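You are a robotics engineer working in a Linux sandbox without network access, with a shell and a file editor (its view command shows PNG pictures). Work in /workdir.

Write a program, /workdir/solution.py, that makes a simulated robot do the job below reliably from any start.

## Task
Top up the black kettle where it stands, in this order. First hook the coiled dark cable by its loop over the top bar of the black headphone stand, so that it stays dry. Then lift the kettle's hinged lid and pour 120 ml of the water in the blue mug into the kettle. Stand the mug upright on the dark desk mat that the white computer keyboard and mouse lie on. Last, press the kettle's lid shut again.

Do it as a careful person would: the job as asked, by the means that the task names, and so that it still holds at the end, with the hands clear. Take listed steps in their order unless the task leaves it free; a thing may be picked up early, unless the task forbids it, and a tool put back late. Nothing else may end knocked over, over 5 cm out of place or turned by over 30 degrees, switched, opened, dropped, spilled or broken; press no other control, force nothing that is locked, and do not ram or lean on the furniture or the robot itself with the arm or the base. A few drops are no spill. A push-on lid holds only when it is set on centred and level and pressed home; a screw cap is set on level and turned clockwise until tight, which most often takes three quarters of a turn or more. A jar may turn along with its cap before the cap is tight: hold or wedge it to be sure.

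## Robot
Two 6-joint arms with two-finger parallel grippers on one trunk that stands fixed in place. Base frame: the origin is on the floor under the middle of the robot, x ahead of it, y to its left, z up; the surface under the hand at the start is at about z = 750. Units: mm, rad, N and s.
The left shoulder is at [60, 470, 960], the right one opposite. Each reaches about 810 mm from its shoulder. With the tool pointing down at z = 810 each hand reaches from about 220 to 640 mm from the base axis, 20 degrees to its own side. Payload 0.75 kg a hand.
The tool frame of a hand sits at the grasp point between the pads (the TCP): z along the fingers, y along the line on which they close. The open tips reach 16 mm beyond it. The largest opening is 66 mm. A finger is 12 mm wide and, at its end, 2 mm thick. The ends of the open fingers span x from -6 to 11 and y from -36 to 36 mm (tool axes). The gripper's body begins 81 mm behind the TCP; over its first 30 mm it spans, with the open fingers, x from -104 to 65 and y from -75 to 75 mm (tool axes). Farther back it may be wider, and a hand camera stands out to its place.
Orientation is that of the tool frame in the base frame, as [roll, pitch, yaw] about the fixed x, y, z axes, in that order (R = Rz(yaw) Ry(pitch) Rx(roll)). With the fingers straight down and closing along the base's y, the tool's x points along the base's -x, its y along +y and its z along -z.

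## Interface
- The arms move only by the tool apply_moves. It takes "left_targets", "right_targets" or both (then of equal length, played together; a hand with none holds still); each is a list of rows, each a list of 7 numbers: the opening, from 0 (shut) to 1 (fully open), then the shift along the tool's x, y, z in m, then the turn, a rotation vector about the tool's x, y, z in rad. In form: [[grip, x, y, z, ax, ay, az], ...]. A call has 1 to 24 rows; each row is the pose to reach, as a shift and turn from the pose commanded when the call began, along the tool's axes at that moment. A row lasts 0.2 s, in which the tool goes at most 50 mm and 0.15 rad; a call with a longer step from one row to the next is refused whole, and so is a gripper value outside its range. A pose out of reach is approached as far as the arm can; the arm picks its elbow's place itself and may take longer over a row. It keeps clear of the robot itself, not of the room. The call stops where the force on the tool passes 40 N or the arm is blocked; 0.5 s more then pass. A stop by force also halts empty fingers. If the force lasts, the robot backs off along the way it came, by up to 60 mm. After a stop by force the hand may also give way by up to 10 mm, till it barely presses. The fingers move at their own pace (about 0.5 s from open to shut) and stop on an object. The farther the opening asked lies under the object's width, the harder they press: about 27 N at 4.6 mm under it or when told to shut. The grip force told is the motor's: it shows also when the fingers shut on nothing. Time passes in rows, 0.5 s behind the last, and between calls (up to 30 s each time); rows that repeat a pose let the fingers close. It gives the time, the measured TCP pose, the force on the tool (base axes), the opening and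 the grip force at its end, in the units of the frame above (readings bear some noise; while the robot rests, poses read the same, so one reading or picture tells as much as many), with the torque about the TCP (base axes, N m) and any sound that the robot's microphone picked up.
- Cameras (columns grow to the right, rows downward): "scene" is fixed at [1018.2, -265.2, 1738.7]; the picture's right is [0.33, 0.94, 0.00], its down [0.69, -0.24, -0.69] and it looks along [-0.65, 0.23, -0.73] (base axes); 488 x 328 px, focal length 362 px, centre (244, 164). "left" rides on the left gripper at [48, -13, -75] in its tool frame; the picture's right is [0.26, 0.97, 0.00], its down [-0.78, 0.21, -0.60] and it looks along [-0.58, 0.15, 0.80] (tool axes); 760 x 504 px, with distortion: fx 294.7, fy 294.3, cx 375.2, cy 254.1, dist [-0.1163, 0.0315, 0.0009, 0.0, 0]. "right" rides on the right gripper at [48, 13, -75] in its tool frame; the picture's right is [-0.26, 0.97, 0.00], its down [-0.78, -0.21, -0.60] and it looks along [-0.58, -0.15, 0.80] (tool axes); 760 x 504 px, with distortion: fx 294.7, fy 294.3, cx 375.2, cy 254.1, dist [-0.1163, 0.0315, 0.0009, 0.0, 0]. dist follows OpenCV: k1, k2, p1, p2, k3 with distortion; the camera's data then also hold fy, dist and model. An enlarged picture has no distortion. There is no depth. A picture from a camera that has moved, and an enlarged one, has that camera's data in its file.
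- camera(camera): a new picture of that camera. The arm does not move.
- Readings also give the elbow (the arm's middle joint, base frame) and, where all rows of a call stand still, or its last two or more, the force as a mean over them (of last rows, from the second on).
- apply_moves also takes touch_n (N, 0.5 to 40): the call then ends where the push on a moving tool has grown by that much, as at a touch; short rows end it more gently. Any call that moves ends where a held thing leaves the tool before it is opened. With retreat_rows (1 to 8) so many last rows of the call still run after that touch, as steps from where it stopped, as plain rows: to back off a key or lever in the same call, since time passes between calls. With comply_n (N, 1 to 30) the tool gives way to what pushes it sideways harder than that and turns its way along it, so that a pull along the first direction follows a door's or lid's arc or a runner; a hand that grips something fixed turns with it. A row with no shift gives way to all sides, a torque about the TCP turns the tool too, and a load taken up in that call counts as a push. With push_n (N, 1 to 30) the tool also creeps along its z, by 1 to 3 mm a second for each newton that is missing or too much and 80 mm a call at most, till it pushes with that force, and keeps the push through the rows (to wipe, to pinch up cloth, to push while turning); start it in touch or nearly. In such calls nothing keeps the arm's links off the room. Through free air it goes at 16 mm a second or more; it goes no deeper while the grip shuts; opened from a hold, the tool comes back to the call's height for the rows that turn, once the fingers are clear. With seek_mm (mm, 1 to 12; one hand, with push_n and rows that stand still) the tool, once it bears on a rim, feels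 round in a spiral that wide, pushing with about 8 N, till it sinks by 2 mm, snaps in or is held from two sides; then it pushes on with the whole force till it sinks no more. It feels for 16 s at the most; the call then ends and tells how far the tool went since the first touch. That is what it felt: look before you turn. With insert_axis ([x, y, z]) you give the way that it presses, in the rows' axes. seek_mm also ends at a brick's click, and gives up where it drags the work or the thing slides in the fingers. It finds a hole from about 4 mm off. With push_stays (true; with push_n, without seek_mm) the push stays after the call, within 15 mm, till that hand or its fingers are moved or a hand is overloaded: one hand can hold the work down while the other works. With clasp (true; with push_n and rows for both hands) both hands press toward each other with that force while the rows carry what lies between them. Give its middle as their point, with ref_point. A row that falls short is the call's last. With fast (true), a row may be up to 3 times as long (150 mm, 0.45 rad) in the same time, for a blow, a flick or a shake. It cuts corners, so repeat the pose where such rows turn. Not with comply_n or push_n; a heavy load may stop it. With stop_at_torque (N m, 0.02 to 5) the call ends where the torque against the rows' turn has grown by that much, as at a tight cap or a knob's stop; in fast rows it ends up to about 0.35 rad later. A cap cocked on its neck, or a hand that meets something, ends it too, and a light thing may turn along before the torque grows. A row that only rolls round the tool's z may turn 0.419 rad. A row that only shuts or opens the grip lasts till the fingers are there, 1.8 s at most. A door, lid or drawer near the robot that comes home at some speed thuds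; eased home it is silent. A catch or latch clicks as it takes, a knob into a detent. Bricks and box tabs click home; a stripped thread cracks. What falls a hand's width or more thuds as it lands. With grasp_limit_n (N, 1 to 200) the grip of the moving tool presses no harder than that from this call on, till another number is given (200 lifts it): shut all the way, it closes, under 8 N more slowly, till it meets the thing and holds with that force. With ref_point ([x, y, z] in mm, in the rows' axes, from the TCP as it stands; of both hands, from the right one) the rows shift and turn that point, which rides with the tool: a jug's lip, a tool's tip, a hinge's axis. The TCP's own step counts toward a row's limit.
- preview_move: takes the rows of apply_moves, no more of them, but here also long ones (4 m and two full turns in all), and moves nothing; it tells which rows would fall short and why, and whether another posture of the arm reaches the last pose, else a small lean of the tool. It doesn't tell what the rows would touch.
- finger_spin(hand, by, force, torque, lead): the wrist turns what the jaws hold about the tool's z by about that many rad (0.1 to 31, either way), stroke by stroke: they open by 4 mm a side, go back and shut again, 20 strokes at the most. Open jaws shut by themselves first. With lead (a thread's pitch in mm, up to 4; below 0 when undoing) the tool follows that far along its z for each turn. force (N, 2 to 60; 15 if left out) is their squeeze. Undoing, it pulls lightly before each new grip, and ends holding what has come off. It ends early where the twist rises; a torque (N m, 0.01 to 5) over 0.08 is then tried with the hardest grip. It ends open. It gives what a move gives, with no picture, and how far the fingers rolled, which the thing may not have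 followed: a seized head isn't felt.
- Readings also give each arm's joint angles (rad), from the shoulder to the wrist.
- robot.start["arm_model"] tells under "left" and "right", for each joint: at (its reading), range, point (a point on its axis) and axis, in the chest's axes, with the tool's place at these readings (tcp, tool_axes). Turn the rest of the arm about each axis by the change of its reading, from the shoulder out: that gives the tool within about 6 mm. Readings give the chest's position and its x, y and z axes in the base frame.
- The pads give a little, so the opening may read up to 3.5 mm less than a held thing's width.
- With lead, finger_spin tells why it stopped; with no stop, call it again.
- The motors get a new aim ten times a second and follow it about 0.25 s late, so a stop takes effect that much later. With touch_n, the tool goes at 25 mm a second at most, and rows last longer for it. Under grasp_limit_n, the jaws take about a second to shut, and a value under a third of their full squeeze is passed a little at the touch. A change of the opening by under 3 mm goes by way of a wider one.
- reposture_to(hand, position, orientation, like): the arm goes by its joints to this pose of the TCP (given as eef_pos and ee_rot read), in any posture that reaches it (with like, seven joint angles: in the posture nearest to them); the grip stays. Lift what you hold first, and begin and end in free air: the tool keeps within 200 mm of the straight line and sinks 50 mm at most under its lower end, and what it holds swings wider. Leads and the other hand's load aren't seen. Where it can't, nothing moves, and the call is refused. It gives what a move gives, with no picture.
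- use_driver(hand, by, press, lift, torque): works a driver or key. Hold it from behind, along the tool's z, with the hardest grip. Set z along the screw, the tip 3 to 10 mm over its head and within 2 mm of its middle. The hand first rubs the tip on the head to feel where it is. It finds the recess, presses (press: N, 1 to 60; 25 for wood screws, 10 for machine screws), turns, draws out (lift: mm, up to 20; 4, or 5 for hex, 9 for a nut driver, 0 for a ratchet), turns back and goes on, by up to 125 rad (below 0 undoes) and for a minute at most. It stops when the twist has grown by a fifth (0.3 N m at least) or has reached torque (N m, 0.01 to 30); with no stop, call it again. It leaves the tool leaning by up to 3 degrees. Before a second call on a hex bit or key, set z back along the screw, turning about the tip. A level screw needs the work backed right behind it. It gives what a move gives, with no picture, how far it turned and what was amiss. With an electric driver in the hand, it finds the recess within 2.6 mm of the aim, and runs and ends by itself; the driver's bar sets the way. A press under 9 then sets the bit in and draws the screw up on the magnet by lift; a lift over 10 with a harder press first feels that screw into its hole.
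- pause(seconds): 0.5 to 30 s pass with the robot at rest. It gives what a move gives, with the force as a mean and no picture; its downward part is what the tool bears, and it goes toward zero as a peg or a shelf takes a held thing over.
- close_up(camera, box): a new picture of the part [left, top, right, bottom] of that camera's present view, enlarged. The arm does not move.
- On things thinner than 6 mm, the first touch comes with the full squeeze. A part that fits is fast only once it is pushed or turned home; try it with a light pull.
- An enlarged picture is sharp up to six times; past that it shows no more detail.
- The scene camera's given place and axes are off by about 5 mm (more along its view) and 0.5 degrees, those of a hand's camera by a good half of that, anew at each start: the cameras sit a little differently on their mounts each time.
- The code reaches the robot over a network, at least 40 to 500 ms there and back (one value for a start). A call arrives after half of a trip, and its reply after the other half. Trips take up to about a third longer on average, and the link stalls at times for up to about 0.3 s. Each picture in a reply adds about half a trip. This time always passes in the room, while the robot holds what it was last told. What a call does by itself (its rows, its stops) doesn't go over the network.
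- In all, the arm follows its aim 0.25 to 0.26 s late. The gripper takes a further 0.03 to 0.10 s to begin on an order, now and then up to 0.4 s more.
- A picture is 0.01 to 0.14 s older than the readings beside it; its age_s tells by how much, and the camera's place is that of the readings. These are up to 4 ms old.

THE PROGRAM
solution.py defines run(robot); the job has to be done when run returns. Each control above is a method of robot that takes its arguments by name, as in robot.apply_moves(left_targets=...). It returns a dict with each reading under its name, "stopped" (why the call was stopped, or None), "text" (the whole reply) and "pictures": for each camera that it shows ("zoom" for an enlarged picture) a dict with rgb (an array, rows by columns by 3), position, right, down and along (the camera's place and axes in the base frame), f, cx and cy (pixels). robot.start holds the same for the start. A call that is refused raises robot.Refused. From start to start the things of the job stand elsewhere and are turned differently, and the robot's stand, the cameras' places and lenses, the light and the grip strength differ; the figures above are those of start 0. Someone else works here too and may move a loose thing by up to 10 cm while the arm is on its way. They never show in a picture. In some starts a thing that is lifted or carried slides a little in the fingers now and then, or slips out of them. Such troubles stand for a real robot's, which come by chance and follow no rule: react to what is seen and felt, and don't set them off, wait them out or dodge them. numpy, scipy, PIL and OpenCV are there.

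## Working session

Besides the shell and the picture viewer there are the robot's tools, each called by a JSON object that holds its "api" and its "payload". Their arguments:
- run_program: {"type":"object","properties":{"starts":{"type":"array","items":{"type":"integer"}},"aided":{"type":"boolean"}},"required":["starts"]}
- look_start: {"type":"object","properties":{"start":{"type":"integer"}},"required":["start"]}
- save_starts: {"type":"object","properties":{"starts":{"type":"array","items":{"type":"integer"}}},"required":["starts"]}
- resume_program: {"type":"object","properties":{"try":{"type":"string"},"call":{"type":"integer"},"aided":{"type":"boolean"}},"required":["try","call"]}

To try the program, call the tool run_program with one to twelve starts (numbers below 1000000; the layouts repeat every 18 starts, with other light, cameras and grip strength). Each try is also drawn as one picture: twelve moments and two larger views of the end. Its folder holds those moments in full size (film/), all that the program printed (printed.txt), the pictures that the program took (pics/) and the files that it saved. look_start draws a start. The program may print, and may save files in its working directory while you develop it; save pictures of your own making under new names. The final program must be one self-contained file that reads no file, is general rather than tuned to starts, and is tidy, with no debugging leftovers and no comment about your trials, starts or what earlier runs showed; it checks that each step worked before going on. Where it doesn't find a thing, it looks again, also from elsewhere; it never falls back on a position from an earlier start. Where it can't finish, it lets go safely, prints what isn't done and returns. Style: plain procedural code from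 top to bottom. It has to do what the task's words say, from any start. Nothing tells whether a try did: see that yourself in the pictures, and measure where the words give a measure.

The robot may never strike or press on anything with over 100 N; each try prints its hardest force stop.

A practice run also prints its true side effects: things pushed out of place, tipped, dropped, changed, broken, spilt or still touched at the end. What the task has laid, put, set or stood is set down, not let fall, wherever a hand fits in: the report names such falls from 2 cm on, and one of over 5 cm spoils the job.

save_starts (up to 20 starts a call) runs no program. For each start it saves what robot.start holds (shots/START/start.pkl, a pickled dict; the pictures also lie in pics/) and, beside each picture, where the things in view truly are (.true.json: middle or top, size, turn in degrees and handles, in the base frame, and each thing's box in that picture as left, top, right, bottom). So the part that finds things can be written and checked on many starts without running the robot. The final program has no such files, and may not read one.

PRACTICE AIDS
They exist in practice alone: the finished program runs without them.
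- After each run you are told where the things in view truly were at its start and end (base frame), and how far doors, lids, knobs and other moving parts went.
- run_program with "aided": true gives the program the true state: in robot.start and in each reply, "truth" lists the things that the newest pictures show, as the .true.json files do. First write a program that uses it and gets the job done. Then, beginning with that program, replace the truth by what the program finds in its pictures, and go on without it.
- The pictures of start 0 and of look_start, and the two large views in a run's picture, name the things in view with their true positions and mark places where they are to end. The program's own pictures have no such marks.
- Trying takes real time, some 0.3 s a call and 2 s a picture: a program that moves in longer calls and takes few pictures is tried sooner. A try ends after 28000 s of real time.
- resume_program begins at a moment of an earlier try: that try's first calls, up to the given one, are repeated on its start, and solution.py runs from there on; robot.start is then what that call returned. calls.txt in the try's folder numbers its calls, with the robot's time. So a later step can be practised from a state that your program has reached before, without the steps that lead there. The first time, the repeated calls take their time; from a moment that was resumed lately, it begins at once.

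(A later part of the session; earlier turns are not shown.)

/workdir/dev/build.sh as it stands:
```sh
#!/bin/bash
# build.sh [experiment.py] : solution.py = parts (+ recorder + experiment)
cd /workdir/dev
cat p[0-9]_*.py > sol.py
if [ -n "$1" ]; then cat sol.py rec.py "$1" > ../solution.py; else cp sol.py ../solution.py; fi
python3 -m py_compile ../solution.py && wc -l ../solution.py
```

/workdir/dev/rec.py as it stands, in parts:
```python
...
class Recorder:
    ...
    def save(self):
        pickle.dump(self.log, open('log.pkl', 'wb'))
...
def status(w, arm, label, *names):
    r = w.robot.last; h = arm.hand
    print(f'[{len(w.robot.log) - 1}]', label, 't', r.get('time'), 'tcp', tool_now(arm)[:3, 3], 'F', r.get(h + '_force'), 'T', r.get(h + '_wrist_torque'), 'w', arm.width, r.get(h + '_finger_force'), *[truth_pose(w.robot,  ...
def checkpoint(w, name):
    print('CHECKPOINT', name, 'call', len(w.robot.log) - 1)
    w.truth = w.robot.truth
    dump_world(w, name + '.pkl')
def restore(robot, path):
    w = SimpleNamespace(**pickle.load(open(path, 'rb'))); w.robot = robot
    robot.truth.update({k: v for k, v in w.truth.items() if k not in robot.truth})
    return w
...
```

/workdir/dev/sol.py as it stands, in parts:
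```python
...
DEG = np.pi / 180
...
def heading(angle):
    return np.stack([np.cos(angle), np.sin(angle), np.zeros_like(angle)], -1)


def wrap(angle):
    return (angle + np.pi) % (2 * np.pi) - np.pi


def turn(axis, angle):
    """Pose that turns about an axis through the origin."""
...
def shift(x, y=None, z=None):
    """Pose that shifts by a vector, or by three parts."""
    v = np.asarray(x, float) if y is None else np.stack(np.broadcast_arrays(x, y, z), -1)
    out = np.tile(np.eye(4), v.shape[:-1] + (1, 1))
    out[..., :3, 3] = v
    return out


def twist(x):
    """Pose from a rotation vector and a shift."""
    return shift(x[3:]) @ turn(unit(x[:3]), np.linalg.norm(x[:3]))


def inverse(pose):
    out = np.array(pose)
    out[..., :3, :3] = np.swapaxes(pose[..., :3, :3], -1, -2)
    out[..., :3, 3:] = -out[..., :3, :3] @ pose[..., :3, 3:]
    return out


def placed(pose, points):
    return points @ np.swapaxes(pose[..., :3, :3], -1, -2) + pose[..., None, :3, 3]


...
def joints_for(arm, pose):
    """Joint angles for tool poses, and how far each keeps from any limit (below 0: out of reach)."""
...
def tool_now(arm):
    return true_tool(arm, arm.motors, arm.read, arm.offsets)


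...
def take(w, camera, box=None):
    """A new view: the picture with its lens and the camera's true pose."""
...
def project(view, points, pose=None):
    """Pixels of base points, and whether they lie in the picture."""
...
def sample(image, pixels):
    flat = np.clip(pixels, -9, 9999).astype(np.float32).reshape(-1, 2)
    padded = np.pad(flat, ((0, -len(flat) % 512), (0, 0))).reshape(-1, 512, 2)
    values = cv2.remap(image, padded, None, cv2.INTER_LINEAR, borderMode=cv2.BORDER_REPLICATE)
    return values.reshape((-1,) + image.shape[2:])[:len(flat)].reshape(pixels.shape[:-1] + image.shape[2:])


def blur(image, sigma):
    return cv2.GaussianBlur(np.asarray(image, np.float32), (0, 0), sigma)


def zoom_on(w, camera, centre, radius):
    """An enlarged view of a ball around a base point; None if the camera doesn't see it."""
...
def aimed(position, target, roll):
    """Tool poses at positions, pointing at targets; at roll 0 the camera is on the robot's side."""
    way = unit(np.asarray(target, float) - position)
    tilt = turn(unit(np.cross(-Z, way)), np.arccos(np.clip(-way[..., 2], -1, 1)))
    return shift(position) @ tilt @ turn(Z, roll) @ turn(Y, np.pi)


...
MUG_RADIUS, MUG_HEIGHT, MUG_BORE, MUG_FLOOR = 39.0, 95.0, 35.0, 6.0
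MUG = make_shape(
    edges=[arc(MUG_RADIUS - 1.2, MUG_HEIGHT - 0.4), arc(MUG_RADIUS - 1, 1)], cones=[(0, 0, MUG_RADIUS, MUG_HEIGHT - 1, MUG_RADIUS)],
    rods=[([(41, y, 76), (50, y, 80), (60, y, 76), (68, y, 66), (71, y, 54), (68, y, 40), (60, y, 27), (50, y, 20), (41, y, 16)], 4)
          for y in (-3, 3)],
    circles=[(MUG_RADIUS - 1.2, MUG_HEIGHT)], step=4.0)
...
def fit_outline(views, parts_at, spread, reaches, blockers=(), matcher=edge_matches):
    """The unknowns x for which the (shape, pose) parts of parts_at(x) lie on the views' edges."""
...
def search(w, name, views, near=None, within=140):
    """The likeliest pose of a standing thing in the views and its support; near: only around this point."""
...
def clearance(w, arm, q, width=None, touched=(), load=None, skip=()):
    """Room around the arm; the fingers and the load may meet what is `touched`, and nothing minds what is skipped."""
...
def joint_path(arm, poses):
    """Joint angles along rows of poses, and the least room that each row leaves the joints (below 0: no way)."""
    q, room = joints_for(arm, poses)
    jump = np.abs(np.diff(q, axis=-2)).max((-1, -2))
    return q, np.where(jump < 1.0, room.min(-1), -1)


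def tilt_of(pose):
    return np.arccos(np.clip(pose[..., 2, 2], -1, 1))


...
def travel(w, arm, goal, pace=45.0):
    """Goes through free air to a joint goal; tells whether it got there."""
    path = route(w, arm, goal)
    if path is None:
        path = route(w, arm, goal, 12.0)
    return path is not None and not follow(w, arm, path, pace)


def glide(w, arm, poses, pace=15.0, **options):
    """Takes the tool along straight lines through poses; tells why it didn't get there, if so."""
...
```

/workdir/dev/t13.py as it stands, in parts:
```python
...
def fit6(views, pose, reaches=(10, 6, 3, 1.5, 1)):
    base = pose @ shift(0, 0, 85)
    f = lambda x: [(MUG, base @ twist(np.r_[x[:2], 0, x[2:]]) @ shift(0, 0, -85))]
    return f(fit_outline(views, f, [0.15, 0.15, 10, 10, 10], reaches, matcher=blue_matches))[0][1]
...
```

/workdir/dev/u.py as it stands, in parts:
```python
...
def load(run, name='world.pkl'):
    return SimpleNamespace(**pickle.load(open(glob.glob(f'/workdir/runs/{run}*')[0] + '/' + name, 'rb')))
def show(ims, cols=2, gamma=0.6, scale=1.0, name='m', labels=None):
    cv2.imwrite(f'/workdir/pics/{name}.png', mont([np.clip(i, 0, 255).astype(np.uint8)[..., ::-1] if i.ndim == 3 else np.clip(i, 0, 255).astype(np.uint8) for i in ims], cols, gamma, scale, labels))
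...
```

```bash
cd /workdir/dev; cat e2.py; echo ------; cat e3.py; echo -----; cat e4.py; echo ----; cat u.py lay.py t13.py mont.py; ls ../runs
```

```text
def run(robot):
    robot = Recorder(robot)
    try:
        w = make_world(robot)
        survey(w)
        c = robot.truth['desk mat']['centre']
        w.mat = SimpleNamespace(edge=np.array(c) - 163 * heading(-1 * DEG), inward=heading(-1 * DEG), free=185)
        print('misfit', calibrate(w))
        for name in ('kettle', 'mug', 'stand', 'cable'):
            w.things[name], s = search(w, name, w.views)
            print(name, xyyaw(w.things[name]), s)
        checkpoint(w, 'surveyed')
        L, R = w.arms['left'], w.arms['right']
        # cable
        g = plan_cable(w, R)
        pose = w.things['cable'] @ g
        R.opening = COIL_OPENING
        print(travel(w, R, joints_for(R, shift(0, 0, 70) @ pose)[0]))
        v = take(w, 'right')
        w.things['cable'] = fit_standing(w, 'cable', [v], w.things['cable'], (5, 3, 2)); print(xyyaw(w.things['cable']))
        pose = w.things['cable'] @ g
        print(glide(w, R, shift(0, 0, 25) @ pose)); status(w, R, 'over', 'cable')
        print(glide(w, R, pose, 8)); status(w, R, 'down', 'cable'); print('goal', pose[:3, 3]); take(w, 'right')
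        grip(w, R, 0); status(w, R, 'shut', 'cable'); take(w, 'right')
        R.load = SimpleNamespace(name='cable', pose=inverse(g))
        print(glide(w, R, shift(0, 0, 70) @ pose)); take(w, 'right'); status(w, R, 'up', 'cable')
        worth, poses = hangings(w, R, R.load.pose[None], 300); P = poses[0]
        print(travel(w, R, joints_for(R, P[0])[0], 30)); take(w, 'right'); zoom_on(w, 'scene', P[2][:3, 3], 100); status(w, R, 'before', 'cable', 'stand')
        print(glide(w, R, P[1:3], 8)); take(w, 'right'); status(w, R, 'tip', 'cable', 'stand')
        print(glide(w, R, P[3:], 8)); take(w, 'right'); zoom_on(w, 'scene', P[2][:3, 3], 100); status(w, R, 'on', 'cable', 'stand')
        grip(w, R, COIL_RELEASE); R.load = None; take(w, 'right'); status(w, R, 'open', 'cable')
        print(glide(w, R, P[-1] @ shift(0, 0, -60), 10)); take(w, 'right'); zoom_on(w, 'scene', P[2][:3, 3], 100); status(w, R, 'left', 'cable', 'stand')
        del w.things['cable']
        travel(w, R, rest_joints(R))
        checkpoint(w, 'hung')
        # lid
        plans = {h: swings(w, a, 0, LID_OPEN) for h, a in w.arms.items()}
        A = w.arms[max(plans, key=lambda h: plans[h][0])]; choice = plans[A.hand][1]
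        angles = np.linspace(0, LID_OPEN, 9)
        P = knob_poses(w.things['kettle'], choice, angles)
        A.opening = KNOB_OPENING
        print(travel(w, A, joints_for(A, P[0] @ shift(0, 0, -50))[0])); v = take(w, A.hand)
        print(glide(w, A, P[0], 10)); take(w, A.hand); status(w, A, 'at knob', 'lid', 'kettle'); print('goal', P[0][:3, 3])
        grip(w, A, 0, grasp_limit_n=10); take(w, A.hand); status(w, A, 'shut', 'lid', 'kettle')
        checkpoint(w, 'knob')
        for k in range(1, 9):
            print(glide(w, A, P[k], 8, learn=False)); status(w, A, f'lid {angles[k] / DEG:.0f}', 'lid', 'kettle'); print('goal', P[k][:3, 3])
            if k in (3, 6, 8): take(w, A.hand)
        grip(w, A, KNOB_OPENING, grasp_limit_n=200); status(w, A, 'open', 'lid', 'kettle')
        print(glide(w, A, P[-1] @ shift(0, 0, -50), 10)); take(w, A.hand); status(w, A, 'left', 'lid', 'kettle')
        w.lid = LID_OPEN
        travel(w, A, rest_joints(A)); take(w, 'scene'); status(w, A, 'rest', 'lid', 'kettle')
        checkpoint(w, 'opened')
    finally:
        robot.save()
------
def run(robot):
    robot = Recorder(robot)
    try:
        w = restore(robot, '/workdir/runs/005_start0/opened.pkl')
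        L, R = w.arms['left'], w.arms['right']
        g = plan_mug(w, L)
        pose = w.things['mug'] @ g
        L.opening = RIM_OPENING
        shots = []
        print(travel(w, L, joints_for(L, shift(0, 0, 70) @ pose)[0])); shots.append(take(w, 'left'))
        w.things['mug'] = fit_standing(w, 'mug', shots, w.things['mug'], (5, 3, 2)); print(xyyaw(w.things['mug']))
        pose = w.things['mug'] @ g
        print(glide(w, L, shift(0, 0, 35) @ pose, 8)); shots.append(take(w, 'left'))
        print(glide(w, L, pose, 8)); status(w, L, 'down', 'mug'); print('goal', pose[:3, 3]); shots.append(take(w, 'left'))
        grip(w, L, 0); status(w, L, 'shut', 'mug'); shots.append(take(w, 'left'))
        w.shots = shots; w.g = g; checkpoint(w, 'pinched')
        L.load = SimpleNamespace(name='mug', pose=inverse(g))
        for up in (10, 30, 90):
            print(glide(w, L, shift(0, 0, up) @ pose, 6)); status(w, L, 'up', 'mug'); print(L.bias / DEG); shots.append(take(w, 'left'))
        robot.pause(seconds=10); status(w, L, 'paused', 'mug'); shots.append(take(w, 'left'))
        zoom_on(w, 'scene', w.things['mug'][:3, 3] + [0, 0, 140], 120)
        checkpoint(w, 'lifted')
        up = shift(0, 0, 90) @ w.things['mug']
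        for ax, a in ((X, 25), (X, -25), (Y, -25), (Y, 25), (Y, 0)):
            print(glide(w, L, up @ shift(0, 0, 50) @ turn(ax, a * DEG) @ shift(0, 0, -50) @ g, 12)); status(w, L, f'tilt {ax} {a}', 'mug'); shots.append(take(w, 'left'))
        checkpoint(w, 'shaken')
    finally:
        robot.save()
-----
def run(robot):
    robot = Recorder(robot)
    try:
        w = restore(robot, '/workdir/runs/008_start0/shaken.pkl')
        L, R = w.arms['left'], w.arms['right']
        v = w.shots[-1]; hold = L.load.pose
        for k in range(6):
            base = v.tool @ hold @ shift(0, 0, 80)
            f = lambda x: [(MUG, base @ twist(x) @ shift(0, 0, -80))]
            x = fit_outline([v], f, [0.15, 0.15, 0.3, 10, 10, 10], (12, 10, 7, 5, 3, 2, 1.5))
            hold = inverse(v.tool) @ f(x)[0][1]
        L.load.pose = hold; g = inverse(hold)
        print('mug', xyyaw(v.tool @ hold), tilt_of(v.tool @ hold) / DEG)
        worth, choice = pourings(w, L, hold[None], 400); choice = choice[0]
        print(worth, choice / [DEG, DEG, 1])
        t = time.time()
        print(travel(w, L, joints_for(L, pouring(w.things['kettle'], choice, POUR_TILTS[:1])[0] @ g)[0], 15), time.time() - t)
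        status(w, L, 'ready', 'mug')
        k = w.things['kettle'][:3, 3] + [0, 0, 260]
        q, room = joints_for(R, aimed(k + [-20, -190, 60], k, np.arange(-180, 180, 20) * DEG))
        print(travel(w, R, q[np.argmin(np.where(room > 0.1, np.abs(q[:, 5]), 99))]))
        shots = w.shots = [take(w, 'left'), take(w, 'right')]
        checkpoint(w, 'ready')
        for a in (45, 50, 55, 60, 65, 68):
            print(glide(w, L, pouring(w.things['kettle'], choice, np.array([a * DEG]))[0] @ g, 3)); status(w, L, f'tilt {a} {tilt_of(tool_now(L) @ hold) / DEG:.1f}', 'mug')
            shots += [zoom_on(w, 'right', k, 130), take(w, 'left')]
        robot.pause(seconds=4); shots += [zoom_on(w, 'right', k, 130), take(w, 'left')]
        print(glide(w, L, pouring(w.things['kettle'], choice, np.array([55, 35]) * DEG) @ g, 6)); shots += [zoom_on(w, 'right', k, 130), take(w, 'left')]
        checkpoint(w, 'poured')
    finally:
        robot.save()
----
import pickle, sys, os, glob, time, json
from sol import *
from mont import mont
np.set_printoptions(suppress=True, linewidth=200, precision=2)
def load(run, name='world.pkl'):
    return SimpleNamespace(**pickle.load(open(glob.glob(f'/workdir/runs/{run}*')[0] + '/' + name, 'rb')))
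def show(ims, cols=2, gamma=0.6, scale=1.0, name='m', labels=None):
    cv2.imwrite(f'/workdir/pics/{name}.png', mont([np.clip(i, 0, 255).astype(np.uint8)[..., ::-1] if i.ndim == 3 else np.clip(i, 0, 255).astype(np.uint8) for i in ims], cols, gamma, scale, labels))
def dots(view, pts, colour=(0, 255, 0), im=None, r=0):
    im = view.rgb.copy() if im is None else im
    px, seen = project(view, np.reshape(pts, (-1, 3)))
    for u, v in px[seen]:
        if r: cv2.circle(im, (int(round(u)), int(round(v))), r, colour, -1)
        else: im[int(round(v)), int(round(u))] = colour
    return im
def plane(view, origin, a, b, ra, rb, res=0.4, tick=20, gamma=0.55):
    """picture on the plane origin + s*a + t*b; s to the right, t up"""
    s = np.arange(ra[0], ra[1], res); t = np.arange(rb[1], rb[0], -res)
    P = origin + s[None, :, None] * a + t[:, None, None] * b
    px, seen = project(view, P)
    im = (255 * (sample(view.rgb, px) / 255.) ** gamma * seen[..., None]).astype(np.uint8)
    ov = im.copy()
    for v in range(int(np.ceil(ra[0] / tick)) * tick, int(ra[1]), tick):
        x = int(round((v - ra[0]) / res)); cv2.line(ov, (x, 0), (x, len(t)), (0, 255, 255), 1); cv2.putText(im, str(v), (x + 1, len(t) - 3), 0, 0.35, (255, 255, 0), 1)
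    for v in range(int(np.ceil(rb[0] / tick)) * tick, int(rb[1]), tick):
        y = int(round((rb[1] - v) / res)); cv2.line(ov, (0, y), (len(s), y), (0, 255, 255), 1); cv2.putText(im, str(v), (1, y - 2), 0, 0.35, (255, 255, 0), 1)
    return cv2.addWeighted(im, 0.8, ov, 0.2, 0)
def true_poses(tr):
    out = {}
    def at(p, yaw): return shift(p[0], p[1], DESK) @ turn(Z, yaw * DEG)
    if 'kettle' in tr:
        out['kettle'] = at(tr['kettle']['centre'], tr['kettle']['yaw']) @ shift(-31.5, 0, 0)
    if 'mug' in tr:
        out['mug'] = at(tr['mug']['centre'], tr['mug']['yaw'])
    if 'coiled cable' in tr:
        out['cable'] = at(tr['coiled cable']['centre'], tr['coiled cable']['yaw'])
    if 'headphone stand top' in tr:
        out['stand'] = at(tr['headphone stand top']['top'], tr['headphone stand top']['yaw'] - 90)
    return out
def draw(view, parts, blockers=(), gamma=0.6, colour=(0, 255, 0)):
    im = (255 * (view.rgb / 255.) ** gamma).astype(np.uint8)
    for shape, pose in parts:
        for u, v in visible_outline(view, shape, pose, blockers)[1]: cv2.circle(im, (int(round(u)), int(round(v))), 1, colour, -1)
    return im
def xyyaw(p): return np.array([p[0, 3], p[1, 3], np.arctan2(p[1, 0], p[0, 0]) / DEG])
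OFF = {'kettle': 0, 'mug': -19, 'stand': -10.5, 'cable': -22}
def truth_of(tr): return {k: p @ shift(OFF[k], 0, 0) for k, p in true_poses(tr).items()}
from u import *
def layout(n):
    start = pickle.load(open(f'/workdir/shots/{n}/start.pkl', 'rb'))
    tr = {}
    for f in glob.glob(f'/workdir/shots/{n}/pics/*.true.json'):
        for t in json.load(open(f))['things']: tr[t['name'] + (' top' if 'top' in t else '')] = t
    w = make_world(SimpleNamespace(start=start))
    w.things = truth_of(tr)
    if 'desk mat' in tr:
        c = tr['desk mat']['centre']
        w.mat = SimpleNamespace(edge=np.array(c) - 163 * heading(-1 * DEG), inward=heading(-1 * DEG), free=185)
    for arm in w.arms.values():
        arm.motors = rest_joints(arm); arm.read = tool_at(arm, arm.motors)
    w.truth = tr
    return w
if __name__ == '__main__':
    for n in range(18):
        w = layout(n)
        print(n, {k: xyyaw(p).round().astype(int).tolist() for k, p in w.things.items()}, w.mat and w.mat.edge[0].round())
from u import *
def fit6(views, pose, reaches=(10, 6, 3, 1.5, 1)):
    base = pose @ shift(0, 0, 85)
    f = lambda x: [(MUG, base @ twist(np.r_[x[:2], 0, x[2:]]) @ shift(0, 0, -85))]
    return f(fit_outline(views, f, [0.15, 0.15, 10, 10, 10], reaches, matcher=blue_matches))[0][1]
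def report(label, v, pose):
    p, px, n, size = blue_matches(v, MUG, pose, 1, ())
    e = ((project(v, placed(pose, p))[0] - px) * n).sum(1) * size
    eye = placed(inverse(pose), v.pose[None, :3, 3])[0]
    med = lambda m: np.median(e[m]).round(2) if m.any() else None
    print(label, 'eye', round(np.hypot(*eye[:2])), round(eye[2]), 'f', round(v.f), 'axis', pose[:2, 2] / DEG, 'top', placed(pose, np.array([[0, 0, 95.]]))[0], len(p), np.median(np.abs(e)).round(2), 'rim/side/foot', med(p[:, 2] > 94), med((p[:, 2] < 94) & (p[:, 2] > 2)), med(p[:, 2] < 2))
    im = (255 * (v.rgb / 255.) ** 0.8).astype(np.uint8)
    for u_, v_ in px: cv2.circle(im, (int(round(u_)), int(round(v_))), 1, (255, 0, 0), -1)
    return im
if __name__ == '__main__':
    ims = []
    for run, name in (('006_start0', 'pinched.pkl'), ('004_start15', 'world.pkl')):
        w = load(run, name); w.lid = 0
        vs = w.shots[:6] if run[2] == '6' else w.shots['mug']
        M = w.things['mug'] if run[2] == '6' else search(w, 'mug', vs)[0]
        for v in vs: v.cache = {}; ims.append(report(run, v, fit6([v], M)))
    w = load('008_start0', 'shaken.pkl'); hold = inverse(w.g)
    print('planned', placed(hold, np.array([[0, 0, 95.]]))[0], hold[:3, 2])
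    for v in w.shots[2:]:
        pose = fit6([v], v.tool @ hold); hold = inverse(v.tool) @ pose
        ims.append(report('held', v, pose)); print('      in tool', placed(hold, np.array([[0, 0, 95.]]))[0], hold[:3, 2] * 100, round(tilt_of(pose) / DEG, 1))
    show([ims[i] for i in (1, 3, 9, 13, 20, 24)], 3, 1.0, 0.6)
#!/usr/bin/env python3
"""mont.py out.png cols gamma scale files..."""
import sys, cv2, numpy as np, os
def mont(ims, cols, gamma=1.0, scale=1.0, labels=None):
    h = max(i.shape[0] for i in ims); w = max(i.shape[1] for i in ims)
    out = []
    for k, i in enumerate(ims):
        if i.ndim == 2: i = np.dstack([i]*3)
        c = np.zeros((h, w, 3), np.uint8); c[:i.shape[0], :i.shape[1]] = (255 * (i / 255.) ** gamma).astype(np.uint8)
        if scale != 1: c = cv2.resize(c, None, fx=scale, fy=scale, interpolation=cv2.INTER_AREA if scale < 1 else cv2.INTER_CUBIC)
        if labels: cv2.putText(c, labels[k], (3, 13), 0, 0.45, (0, 255, 255), 1)
        out.append(c)
    while len(out) % cols: out.append(np.zeros_like(out[0]))
    return np.vstack([np.hstack(out[r:r + cols]) for r in range(0, len(out), cols)])
if __name__ == '__main__':
    fs = sys.argv[5:]
    cv2.imwrite(sys.argv[1], mont([cv2.imread(f) for f in fs], int(sys.argv[2]), float(sys.argv[3]), float(sys.argv[4]), [os.path.basename(f)[:-4] for f in fs]))
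002_start0
003_start4
003_start7
004_start0
004_start15
005_start0
006_start0
007_start0
008_start0
009_start0
010_start0
```

View /workdir/start0/pics/000_scene.png

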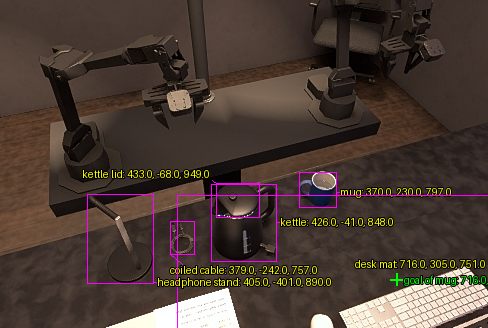

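```bash
cd /workdir/dev; ./build.sh >/dev/null; cat > t15.py <<'EOF'
from u import *
from t13 import fit6
w = load('006_start0', 'pinched.pkl'); w.lid = 0
print(len(w.shots))
M = w.things['mug']
ims = []
for v in w.shots[:6]:
    v.cache = {}
    eye = placed(inverse(M), v.pose[None, :3, 3])[0]
    print(round(np.hypot(*eye[:2])), round(eye[2]), round(v.f), np.arctan2(eye[2] - 95, np.hypot(*eye[:2])) / DEG)
    ims.append(v.rgb)
show(ims, 3, 0.9, 0.7)
print(w.truth['mug'])
EOF
python3 t15.py
```

```text
7
94 259 295 60.082422433744085
94 259 666 60.06738172659813
169 231 295 38.69422489817897
170 231 808 38.65770055711678
33 225 295 75.76659190301103
33 173 295 67.22943925700686
{'name': 'mug', 'centre': [373.0, 234.0, 799.0], 'size': [116.0, 78.0, 95.0], 'yaw': -107.0, 'tilt': 3, 'foot_top_z': [749.0, 850.0], 'handles': [[358.0, 183.0, 808.0]]}
```

View /workdir/pics/m.png

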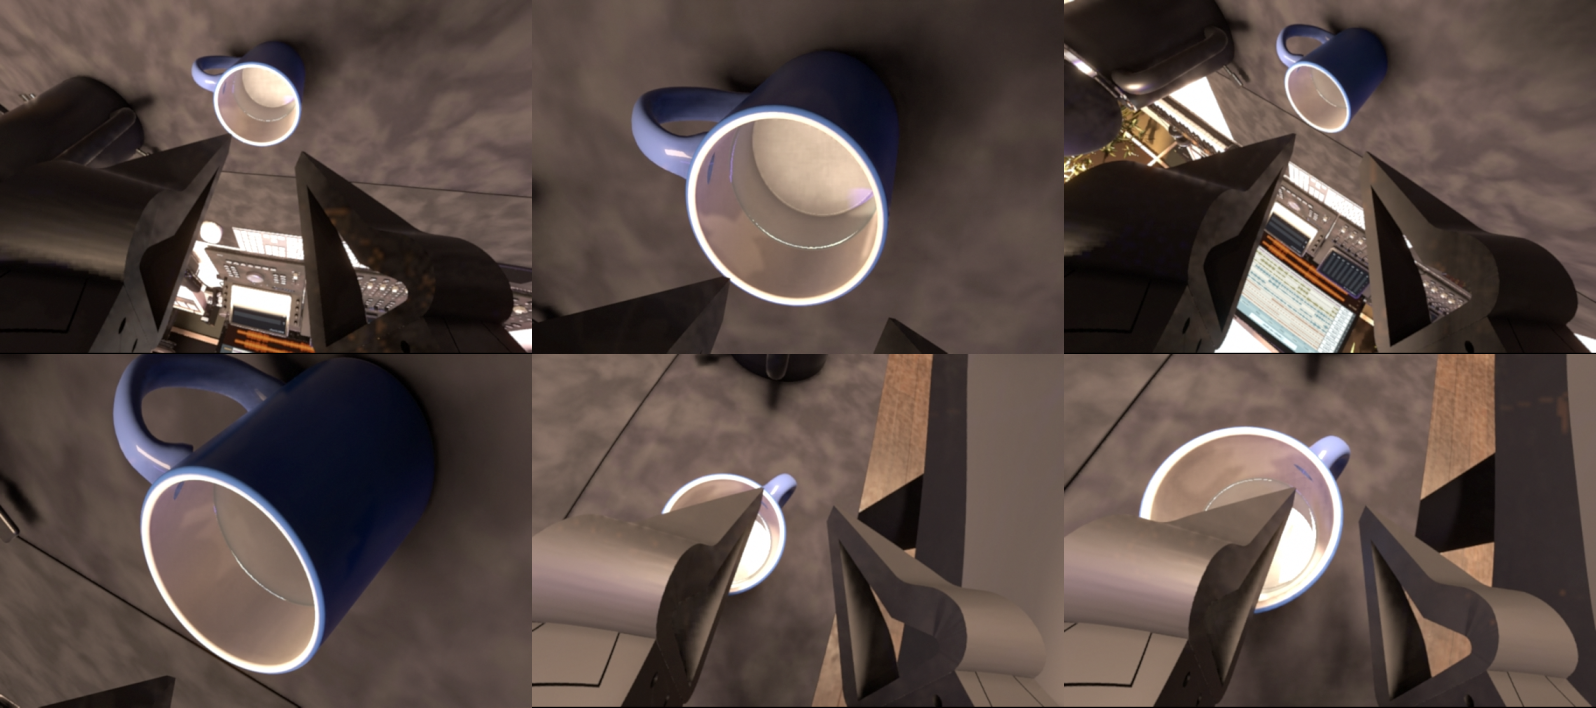

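```bash
cd /workdir/dev; cat > t15.py <<'EOF'
from u import *
from t13 import fit6
def unwrap(v, M, depth=np.arange(2, 88, 0.25), span=100):
    eye = placed(inverse(M), v.pose[None, :3, 3])[0]
    a = np.arctan2(-eye[1], -eye[0]) + np.arange(-span, span, 0.6) * DEG
    P = MUG_BORE * heading(a)[None] + (MUG_HEIGHT - depth)[:, None, None] * Z
    # visible through the opening
    t = (MUG_HEIGHT - P[..., 2]) / (eye[2] - P[..., 2])
    cross = P + t[..., None] * (eye - P)
    vis = np.hypot(cross[..., 0], cross[..., 1]) < MUG_BORE - 1
    px, seen = project(v, placed(M, P.reshape(-1, 3)).reshape(P.shape))
    return sample(v.rgb.astype(np.float32), px), vis & seen, depth
if __name__ == '__main__':
    ims = []
    for run, name in (('006_start0', 'pinched.pkl'), ('004_start15', 'world.pkl'), ('004_start0', 'world.pkl')):
        w = load(run, name); w.lid = 0
        vs = w.shots[:4] if run[2] == '6' else w.shots['mug']
        M = w.things['mug'] if run[2] == '6' else search(w, 'mug', vs)[0]
        for v in vs:
            v.cache = {}
            if v.f < 400: continue
            P = fit6([v], M)
            im, vis, depth = unwrap(v, P)
            eye = placed(inverse(P), v.pose[None, :3, 3])[0]
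            print(run, round(np.hypot(*eye[:2])), round(eye[2]), round(v.f), P[:2, 2] / DEG)
            L = np.log(im + 5)
            ims.append(im * vis[..., None])
            c = blur(L[..., 0] - L[..., 1], 1.5); ims.append(np.dstack([128 + 900 * (c - np.median(c[vis]))] * 3) * vis[..., None])
    show(ims, 6, 1.0, 0.75)
EOF
python3 t15.py
```

```text
006_start0 92 258 666 [-1.14  0.47]
006_start0 165 233 808 [-1.65  0.77]
004_start15 42 251 497 [-1.01 -0.89]
004_start15 129 229 491 [-1.37  0.57]
004_start15 73 260 616 [0.98 0.8 ]
004_start15 142 238 720 [0.06 1.45]
004_start15 200 244 662 [-1.64  0.82]
004_start0 52 248 510 [-1.12 -0.63]
004_start0 137 225 506 [-1.53  0.48]
004_start0 63 260 617 [0.75 0.87]
004_start0 134 239 722 [-0.22  1.39]
004_start0 204 237 682 [-1.76  0.73]
```

View /workdir/pics/m.png

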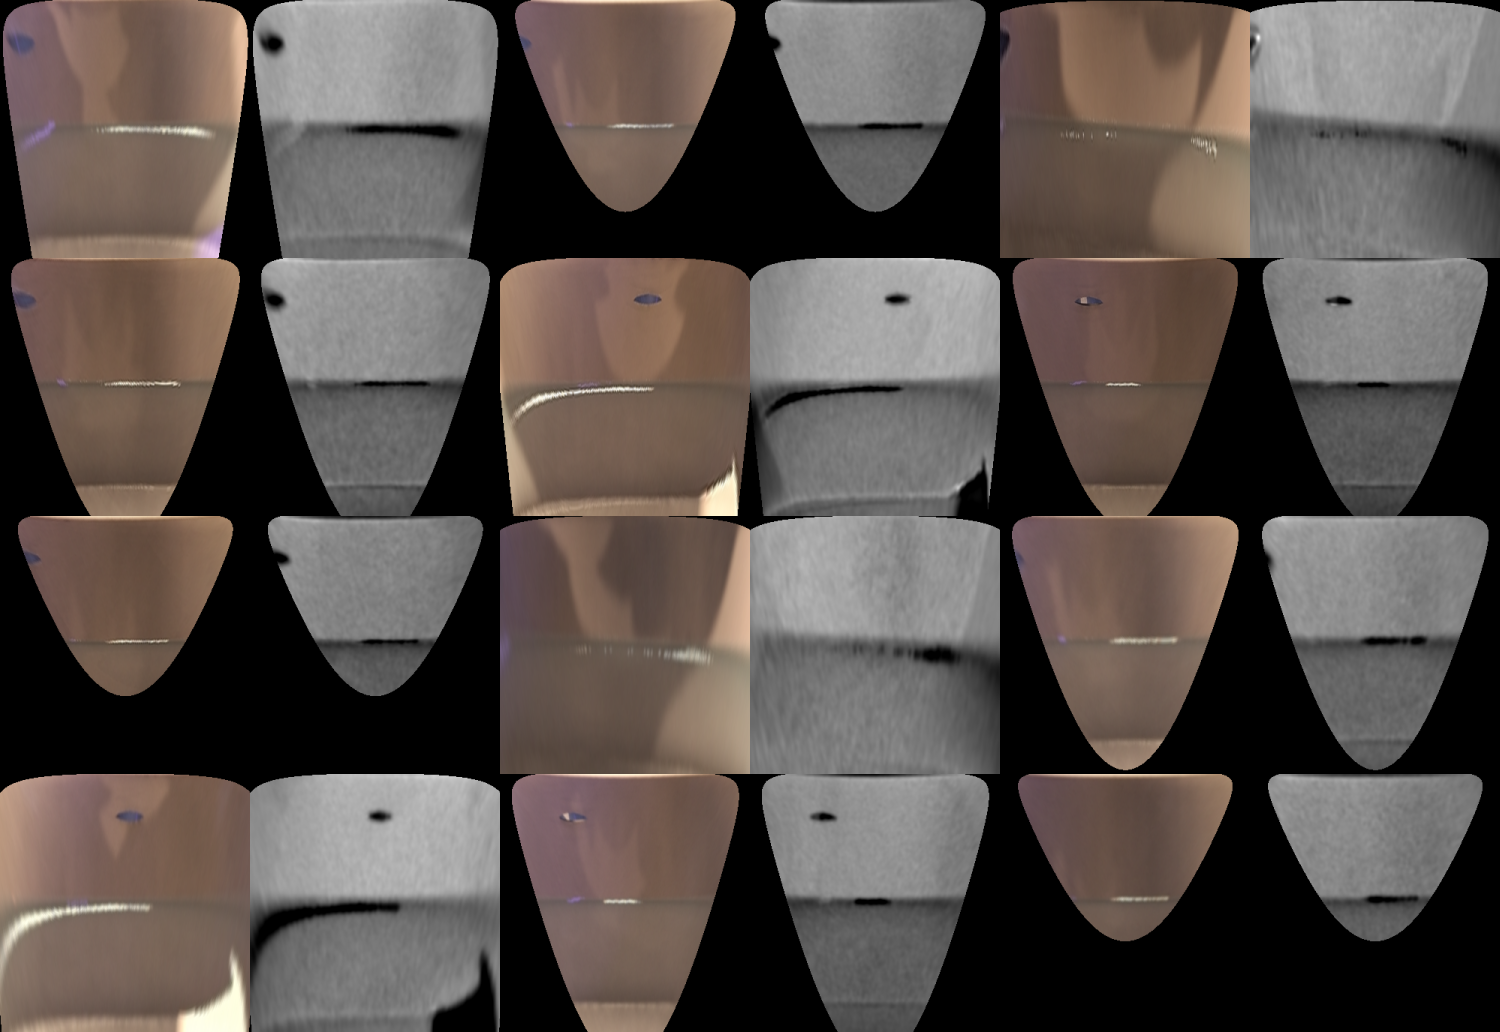

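```bash
cd /workdir/dev; cat > t16.py <<'EOF'
from u import *
from t13 import fit6
from t15 import unwrap
w = load('008_start0', 'shaken.pkl'); hold = inverse(w.g)
ims = []
for k, v in enumerate(w.shots[2:]):
    v.cache = {}
    pose = fit6([v], v.tool @ hold); hold = inverse(v.tool) @ pose
    eye = placed(inverse(pose), v.pose[None, :3, 3])[0]
    print(k, eye, tilt_of(pose) / DEG)
    if k in (1, 5, 6, 7, 8, 9):
        ims.append(v.rgb)
        c = np.log(blur(v.rgb, 1.0) + 5); c = c[..., 0] - c[..., 1]
        ims.append(np.dstack([128 + 700 * (c - 0.2)] * 3))
show(ims, 4, 1.0, 0.55)
EOF
python3 t16.py
```

```text
0 [ 18.6   43.69 168.08] 0.7760474114243627
1 [ 13.88  41.86 166.79] 2.6224939158982417
2 [ 17.69  47.08 167.98] 5.462666605735211
3 [ 18.04  47.77 167.33] 5.593245726654565
4 [ 17.71  47.42 167.52] 5.1977688886956175
5 [ 17.24  47.33 167.31] 4.84872619855693
6 [ 17.52  47.38 167.38] 25.715281747935304
7 [ 18.16  46.95 167.96] 24.996481180907157
8 [ 18.48  47.92 166.89] 31.358638438518152
9 [ 18.6   47.96 167.16] 18.295966780258468
10 [ 18.41  47.31 167.37] 5.77513380517378
```

View /workdir/pics/m.png

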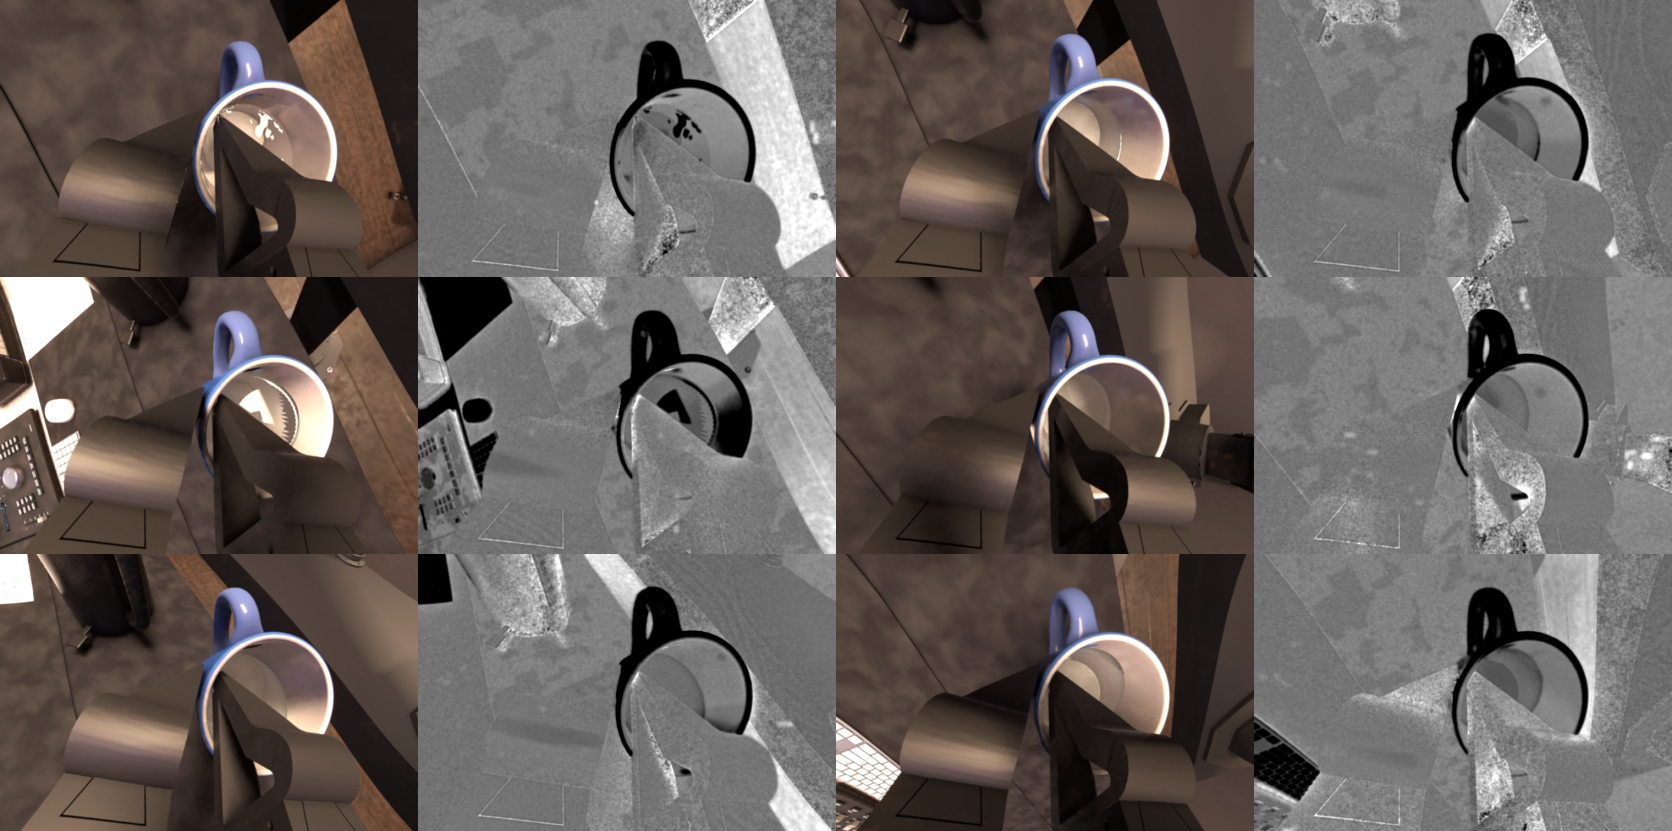

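```bash
cd /workdir/dev; cat > e4.py <<'EOF'
def fit6(views, pose, reaches=(10, 6, 3, 1.5, 1)):
    base = pose @ shift(0, 0, 85)
    f = lambda x: [(MUG, base @ twist(np.r_[x[:2], 0, x[2:]]) @ shift(0, 0, -85))]
    return f(fit_outline(views, f, [0.15, 0.15, 10, 10, 10], reaches, matcher=blue_matches))[0][1]
ASIDE, TILTS = 0, (45, 50, 55, 60)
def run(robot):
    robot = Recorder(robot)
    try:
        w = restore(robot, '/workdir/runs/008_start0/shaken.pkl')
        L, R = w.arms['left'], w.arms['right']
        hold = inverse(w.g)
        for v in w.shots[2:]:
            v.cache = {}; hold = inverse(v.tool) @ fit6([v], v.tool @ hold)
        L.load.pose = hold; g = inverse(hold)
        M = tool_now(L) @ hold
        lip = wrap(np.arctan2(g[1, 3], g[0, 3]) + np.pi + ASIDE * DEG)
        spot = np.array([380, 200, 900.])
        def poses(toward, tilts):
            return shift(spot) @ turn(Z, toward) @ turn(Y, tilts) @ shift(-37, 0, -95) @ turn(Z, -lip)
        T = np.arange(0, 360, 10) * DEG
        q, room = joint_path(L, poses(T[:, None], np.array([5, 35, 50, 70, 95]) * DEG) @ g)
        ok = np.minimum(room / DEG, clearance(w, L, q, 10).min(-1))
        print(ok.round())
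        toward = T[ok.argmax()]; print('toward', toward / DEG, 'lip', lip / DEG)
        print(travel(w, L, joints_for(L, poses(toward, 5 * DEG) @ g)[0], 15))
        k = spot - [0, 0, 50]
        eyes = np.array([[x, y, z] for x in (250, 300, 350, 450, 500, 550) for y in (-60, -20, 20, 60) for z in (1000, 1050, 1100)], float)
        best = None
        for e in eyes:
            q, room = joints_for(R, aimed(e, k, np.arange(-180, 180, 20) * DEG))
            c = np.minimum(room / DEG * 2, clearance(w, R, q)).clip(max=25) + 30 * abs(np.sin(np.arctan2(*(e - k)[1::-1]) - toward))
            if best is None or c.max() > best[0]: best = c.max(), q[c.argmax()], e
        print(best); print(travel(w, R, best[1]))
        shots = w.shots = [take(w, 'left'), take(w, 'right')]
        def look(label):
            nonlocal hold
            v = take(w, 'left'); shots.append(v); shots.append(zoom_on(w, 'right', k, 130))
            P = fit6([v], v.tool @ hold); hold = inverse(v.tool) @ P
            status(w, L, f'{label} fit {tilt_of(P) / DEG:.1f} in tool {placed(hold, np.array([[0, 0, 95.]]))[0]} {hold[:3, 2]}', 'mug')
        look('start')
        checkpoint(w, 'ready')
        for a in TILTS:
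            print(glide(w, L, poses(toward, a * DEG) @ g, 4)); look(f'tilt {a}')
        robot.pause(seconds=4); look('waited')
        print(glide(w, L, poses(toward, np.array([35, 5]) * DEG) @ g, 8)); robot.pause(seconds=4); look('back')
        checkpoint(w, 'poured')
    finally:
        robot.save()
EOF
./build.sh e4.py
```

```text
1300 ../solution.py
```

{"api": "resume_program", "payload": {"try": "008_start0", "call": 122, "aided": true}}

```text
start 0: the program ran to its end; ended at 347 s after 32 calls; force stops 0; side effects: spilled 58 ml or g; mug blue is still touched; something was spilt; picture: runs/011_start0/film.png
truly, at the start (base frame, mm): coiled cable middle [379.0, -242.0, 757.0], turned -179.0 degrees; headphone stand top [398.0, -406.0, 1020.0], turned -55.0 degrees; kettle lid middle [433.0, -68.0, 949.0], turned to -0.0 degrees (shut 0.0, open 82.0); mug middle [370.0, 230.0, 797.0], turned -116.0 degrees; kettle middle [426.0, -41.0, 848.0], turned 104.0 degrees; desk mat middle [716.0, 305.0, 751.0], turned -91.0 degrees; headphone stand middle [405.0, -401.0, 890.0], turned -55.0 degrees
truly, at the end (base frame, mm): coiled cable middle [445.0, -230.0, 757.0], turned -180.0 degrees; headphone stand top [398.0, -406.0, 1020.0], turned -55.0 degrees; kettle lid middle [420.0, -20.0, 1006.0], turned to 82.0 degrees (shut 0.0, open 82.0); mug middle [404.0, 151.0, 856.0], turned -102.0 degrees; kettle middle [426.0, -41.0, 848.0], turned 104.0 degrees; desk mat middle [716.0, 305.0, 751.0], turned -91.0 degrees; kettle switch middle [514.0, 7.0, 772.0], turned to 0.0 degrees (shut 0.0, open 14.0); number pad point key middle [758.0, 142.0, 759.0], slid to -0.0 (shut 0.0, open 2.0); number pad comma key middle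 [758.0, 123.0, 759.0], slid to -0.0 (shut 0.0, open 2.0); number pad zero key middle [758.0, 170.0, 759.0], slid to -0.0 (shut 0.0, open 2.0); arrow right key middle [758.0, 201.0, 759.0], slid to -0.0 (shut 0.0, open 2.0); arrow down key middle [759.0, 220.0, 759.0], slid to -0.0 (shut 0.0, open 2.0); arrow left key middle [759.0, 239.0, 759.0], slid to -0.0 (shut 0.0, open 2.0); number pad three key middle [777.0, 142.0, 760.0], slid to -0.0 (shut 0.0, open 2.0); number pad two key middle [777.0, 160.0, 760.0], slid to -0.0 (shut 0.0, open 2.0); number pad ok key middle [776.0, 123.0, 760.0], slid to -0.0 (shut 0.0, open 2.0)
truly, parts that move: kettle lid turns from 0 (shut) to 82 (open) degrees: -0 at the start, -0 to 82 on the way, 82 at the end; kettle switch turns from 0 (shut) to 14 (open) degrees: 0 at the start, 0 to 0 on the way, 0 at the end; arrow down key slides from 0 (shut) to 2 (open) mm: -0 at the start, -0 to -0 on the way, -0 at the end; arrow right key slides from 0 (shut) to 2 (open) mm: -0 at the start, -0 to -0 on the way, -0 at the end; arrow left key slides from 0 (shut) to 2 (open) mm: -0 at the start, -0 to -0 on the way, -0 at the end; number pad zero key slides from 0 (shut) to 2 (open) mm: -0 at the start, -0 to -0 on the way, -0 at the end; right ctrl key slides from 0 (shut) to 2 (open) mm: -0 at the start, -0 to -0 on the way, -0 at the end; number pad point key slides from 0 (shut) to 2 (open) mm: -0 at the start, -0 to -0 on the way, -0 at the end
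[-57. -43. -35. -27. -19. -11.  -3.   4.  12.  15.  16.  17.  20.  22.  25.  18.   8. -57. -57. -57. -57. -57. -57. -57.   8.  13.  10.   3.  -5. -13. -21. -29. -37. -57. -57. -57.]
toward 140.0 lip -102.16984345556338
True
(np.float64(54.96213753654851), array([ 1.37,  0.29,  1.65, -0.88,  0.56, -1.16]), array([ 250.,   60., 1000.]))
True
[7] start fit 5.6 in tool [  5.15  33.62 -11.79] [ 0.48  0.03 -0.88] t None tcp [436.01 153.04 894.37] F None T None w 7.3 None {'centre': [405.0, 151.0, 856.0], 'yaw': -102.0, 'tilt': 6, 'foot_top_z': [804.0, 909.0]}
CHECKPOINT ready call 7
None
[13] tilt 45 fit 45.0 in tool [  5.29  33.62 -12.07] [ 0.48  0.02 -0.88] t None tcp [425.9  161.31 939.46] F None T None w 7.2 None {'centre': [418.0, 139.0, 896.0], 'yaw': -109.0, 'tilt': 45, 'foot_top_z': [819.0, 974.0]}
None
[16] tilt 50 fit 50.2 in tool [  5.36  33.62 -12.15] [ 0.48  0.03 -0.87] t None tcp [422.97 164.06 945.42] F None T None w 7.2 None {'centre': [418.0, 139.0, 903.0], 'yaw': -111.0, 'tilt': 50, 'foot_top_z': [825.0, 980.0]}
None
[19] tilt 55 fit 55.6 in tool [  5.44  33.6  -12.22] [ 0.48  0.03 -0.87] t None tcp [419.85 166.74 950.17] F None T None w 7.2 None {'centre': [417.0, 139.0, 909.0], 'yaw': -113.0, 'tilt': 55, 'foot_top_z': [831.0, 987.0]}
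None
[22] tilt 60 fit 60.5 in tool [  5.51  33.6  -12.24] [ 0.48  0.03 -0.87] t None tcp [416.06 168.9  954.76] F None T None w 7.2 None {'centre': [416.0, 139.0, 915.0], 'yaw': -115.0, 'tilt': 60, 'foot_top_z': [837.0, 992.0]}
[25] waited fit 60.5 in tool [  5.51  33.59 -12.19] [ 0.48  0.03 -0.88] t None tcp [416.06 168.9  954.76] F None T None w 7.2 None {'centre': [416.0, 140.0, 915.0], 'yaw': -115.0, 'tilt': 60, 'foot_top_z': [837.0, 993.0]}
None
[32] back fit 5.6 in tool [  5.26  33.61 -11.79] [ 0.47  0.03 -0.88] t None tcp [435.17 154.04 894.16] F None T None w 7.2 None {'centre': [404.0, 151.0, 856.0], 'yaw': -102.0, 'tilt': 5, 'foot_top_z': [804.0, 909.0]}
CHECKPOINT poured call 32
```

```bash
cd /workdir/dev; cat > t17.py <<'EOF'
from u import *
w = load(sys.argv[1], 'poured.pkl')
show([v.rgb for v in w.shots[4:]], 4, 0.7, 0.55)
log = pickle.load(open(glob.glob(f'/workdir/runs/{sys.argv[1]}*')[0] + '/log.pkl', 'rb'))
for name, kw, r, p in log[14:24]:
    if name == 'apply_moves': print(r['text'])
EOF
python3 t17.py 011 | tail -32
```

```text
left_elbow: [162.3, 422.9, 1246.5]
right_eef_pos: [258.9, 55.7, 998.6]
right_ee_rot: [-2.438, -0.595, -0.214]
right_force: [-1.1, -4.1, 0.5]
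right_wrist_torque: [-0.07, -0.04, -0.05]
right_width: 21.9
right_finger_force: 0.2
right_joint angles: [1.363, 0.3, 0.0, 1.625, -0.866, 0.604, -1.21]
right_elbow: [90.4, -326.0, 1230.1]
left joints allow a turn about the tool's z of: [2.793, -3.142]
chest position: [0.2, -0.1, 960.1]
chest axes: [[1.0, 0.0, -0.0001], [0.0, 1.0, 0.0], [0.0001, 0.0, 1.0]]
time: 320.6
left_eef_pos: [418.9, 167.7, 959.5]
left_ee_rot: [-2.028, -0.295, -2.682]
left_force: [14.4, -8.4, -9.6]
left_wrist_torque: [0.41, -0.04, 0.17]
left_width: 7.2
left_finger_force: 27.4
left_joint angles: [0.407, 0.164, 0.0, 2.147, 1.707, 0.756, -0.307]
left_elbow: [156.7, 428.8, 1243.1]
right_eef_pos: [258.8, 55.8, 998.3]
right_ee_rot: [-2.438, -0.595, -0.214]
right_force: [0.1, -2.4, 0.8]
right_wrist_torque: [-0.04, -0.03, -0.05]
right_width: 21.9
right_finger_force: 0.2
right_joint angles: [1.363, 0.3, 0.0, 1.625, -0.866, 0.604, -1.21]
right_elbow: [89.3, -326.7, 1229.8]
left joints allow a turn about the tool's z of: [2.618, -3.316]
chest position: [0.2, -0.1, 960.1]
chest axes: [[1.0, 0.0, -0.0001], [0.0, 1.0, 0.0], [0.0001, 0.0, 1.0]]
```

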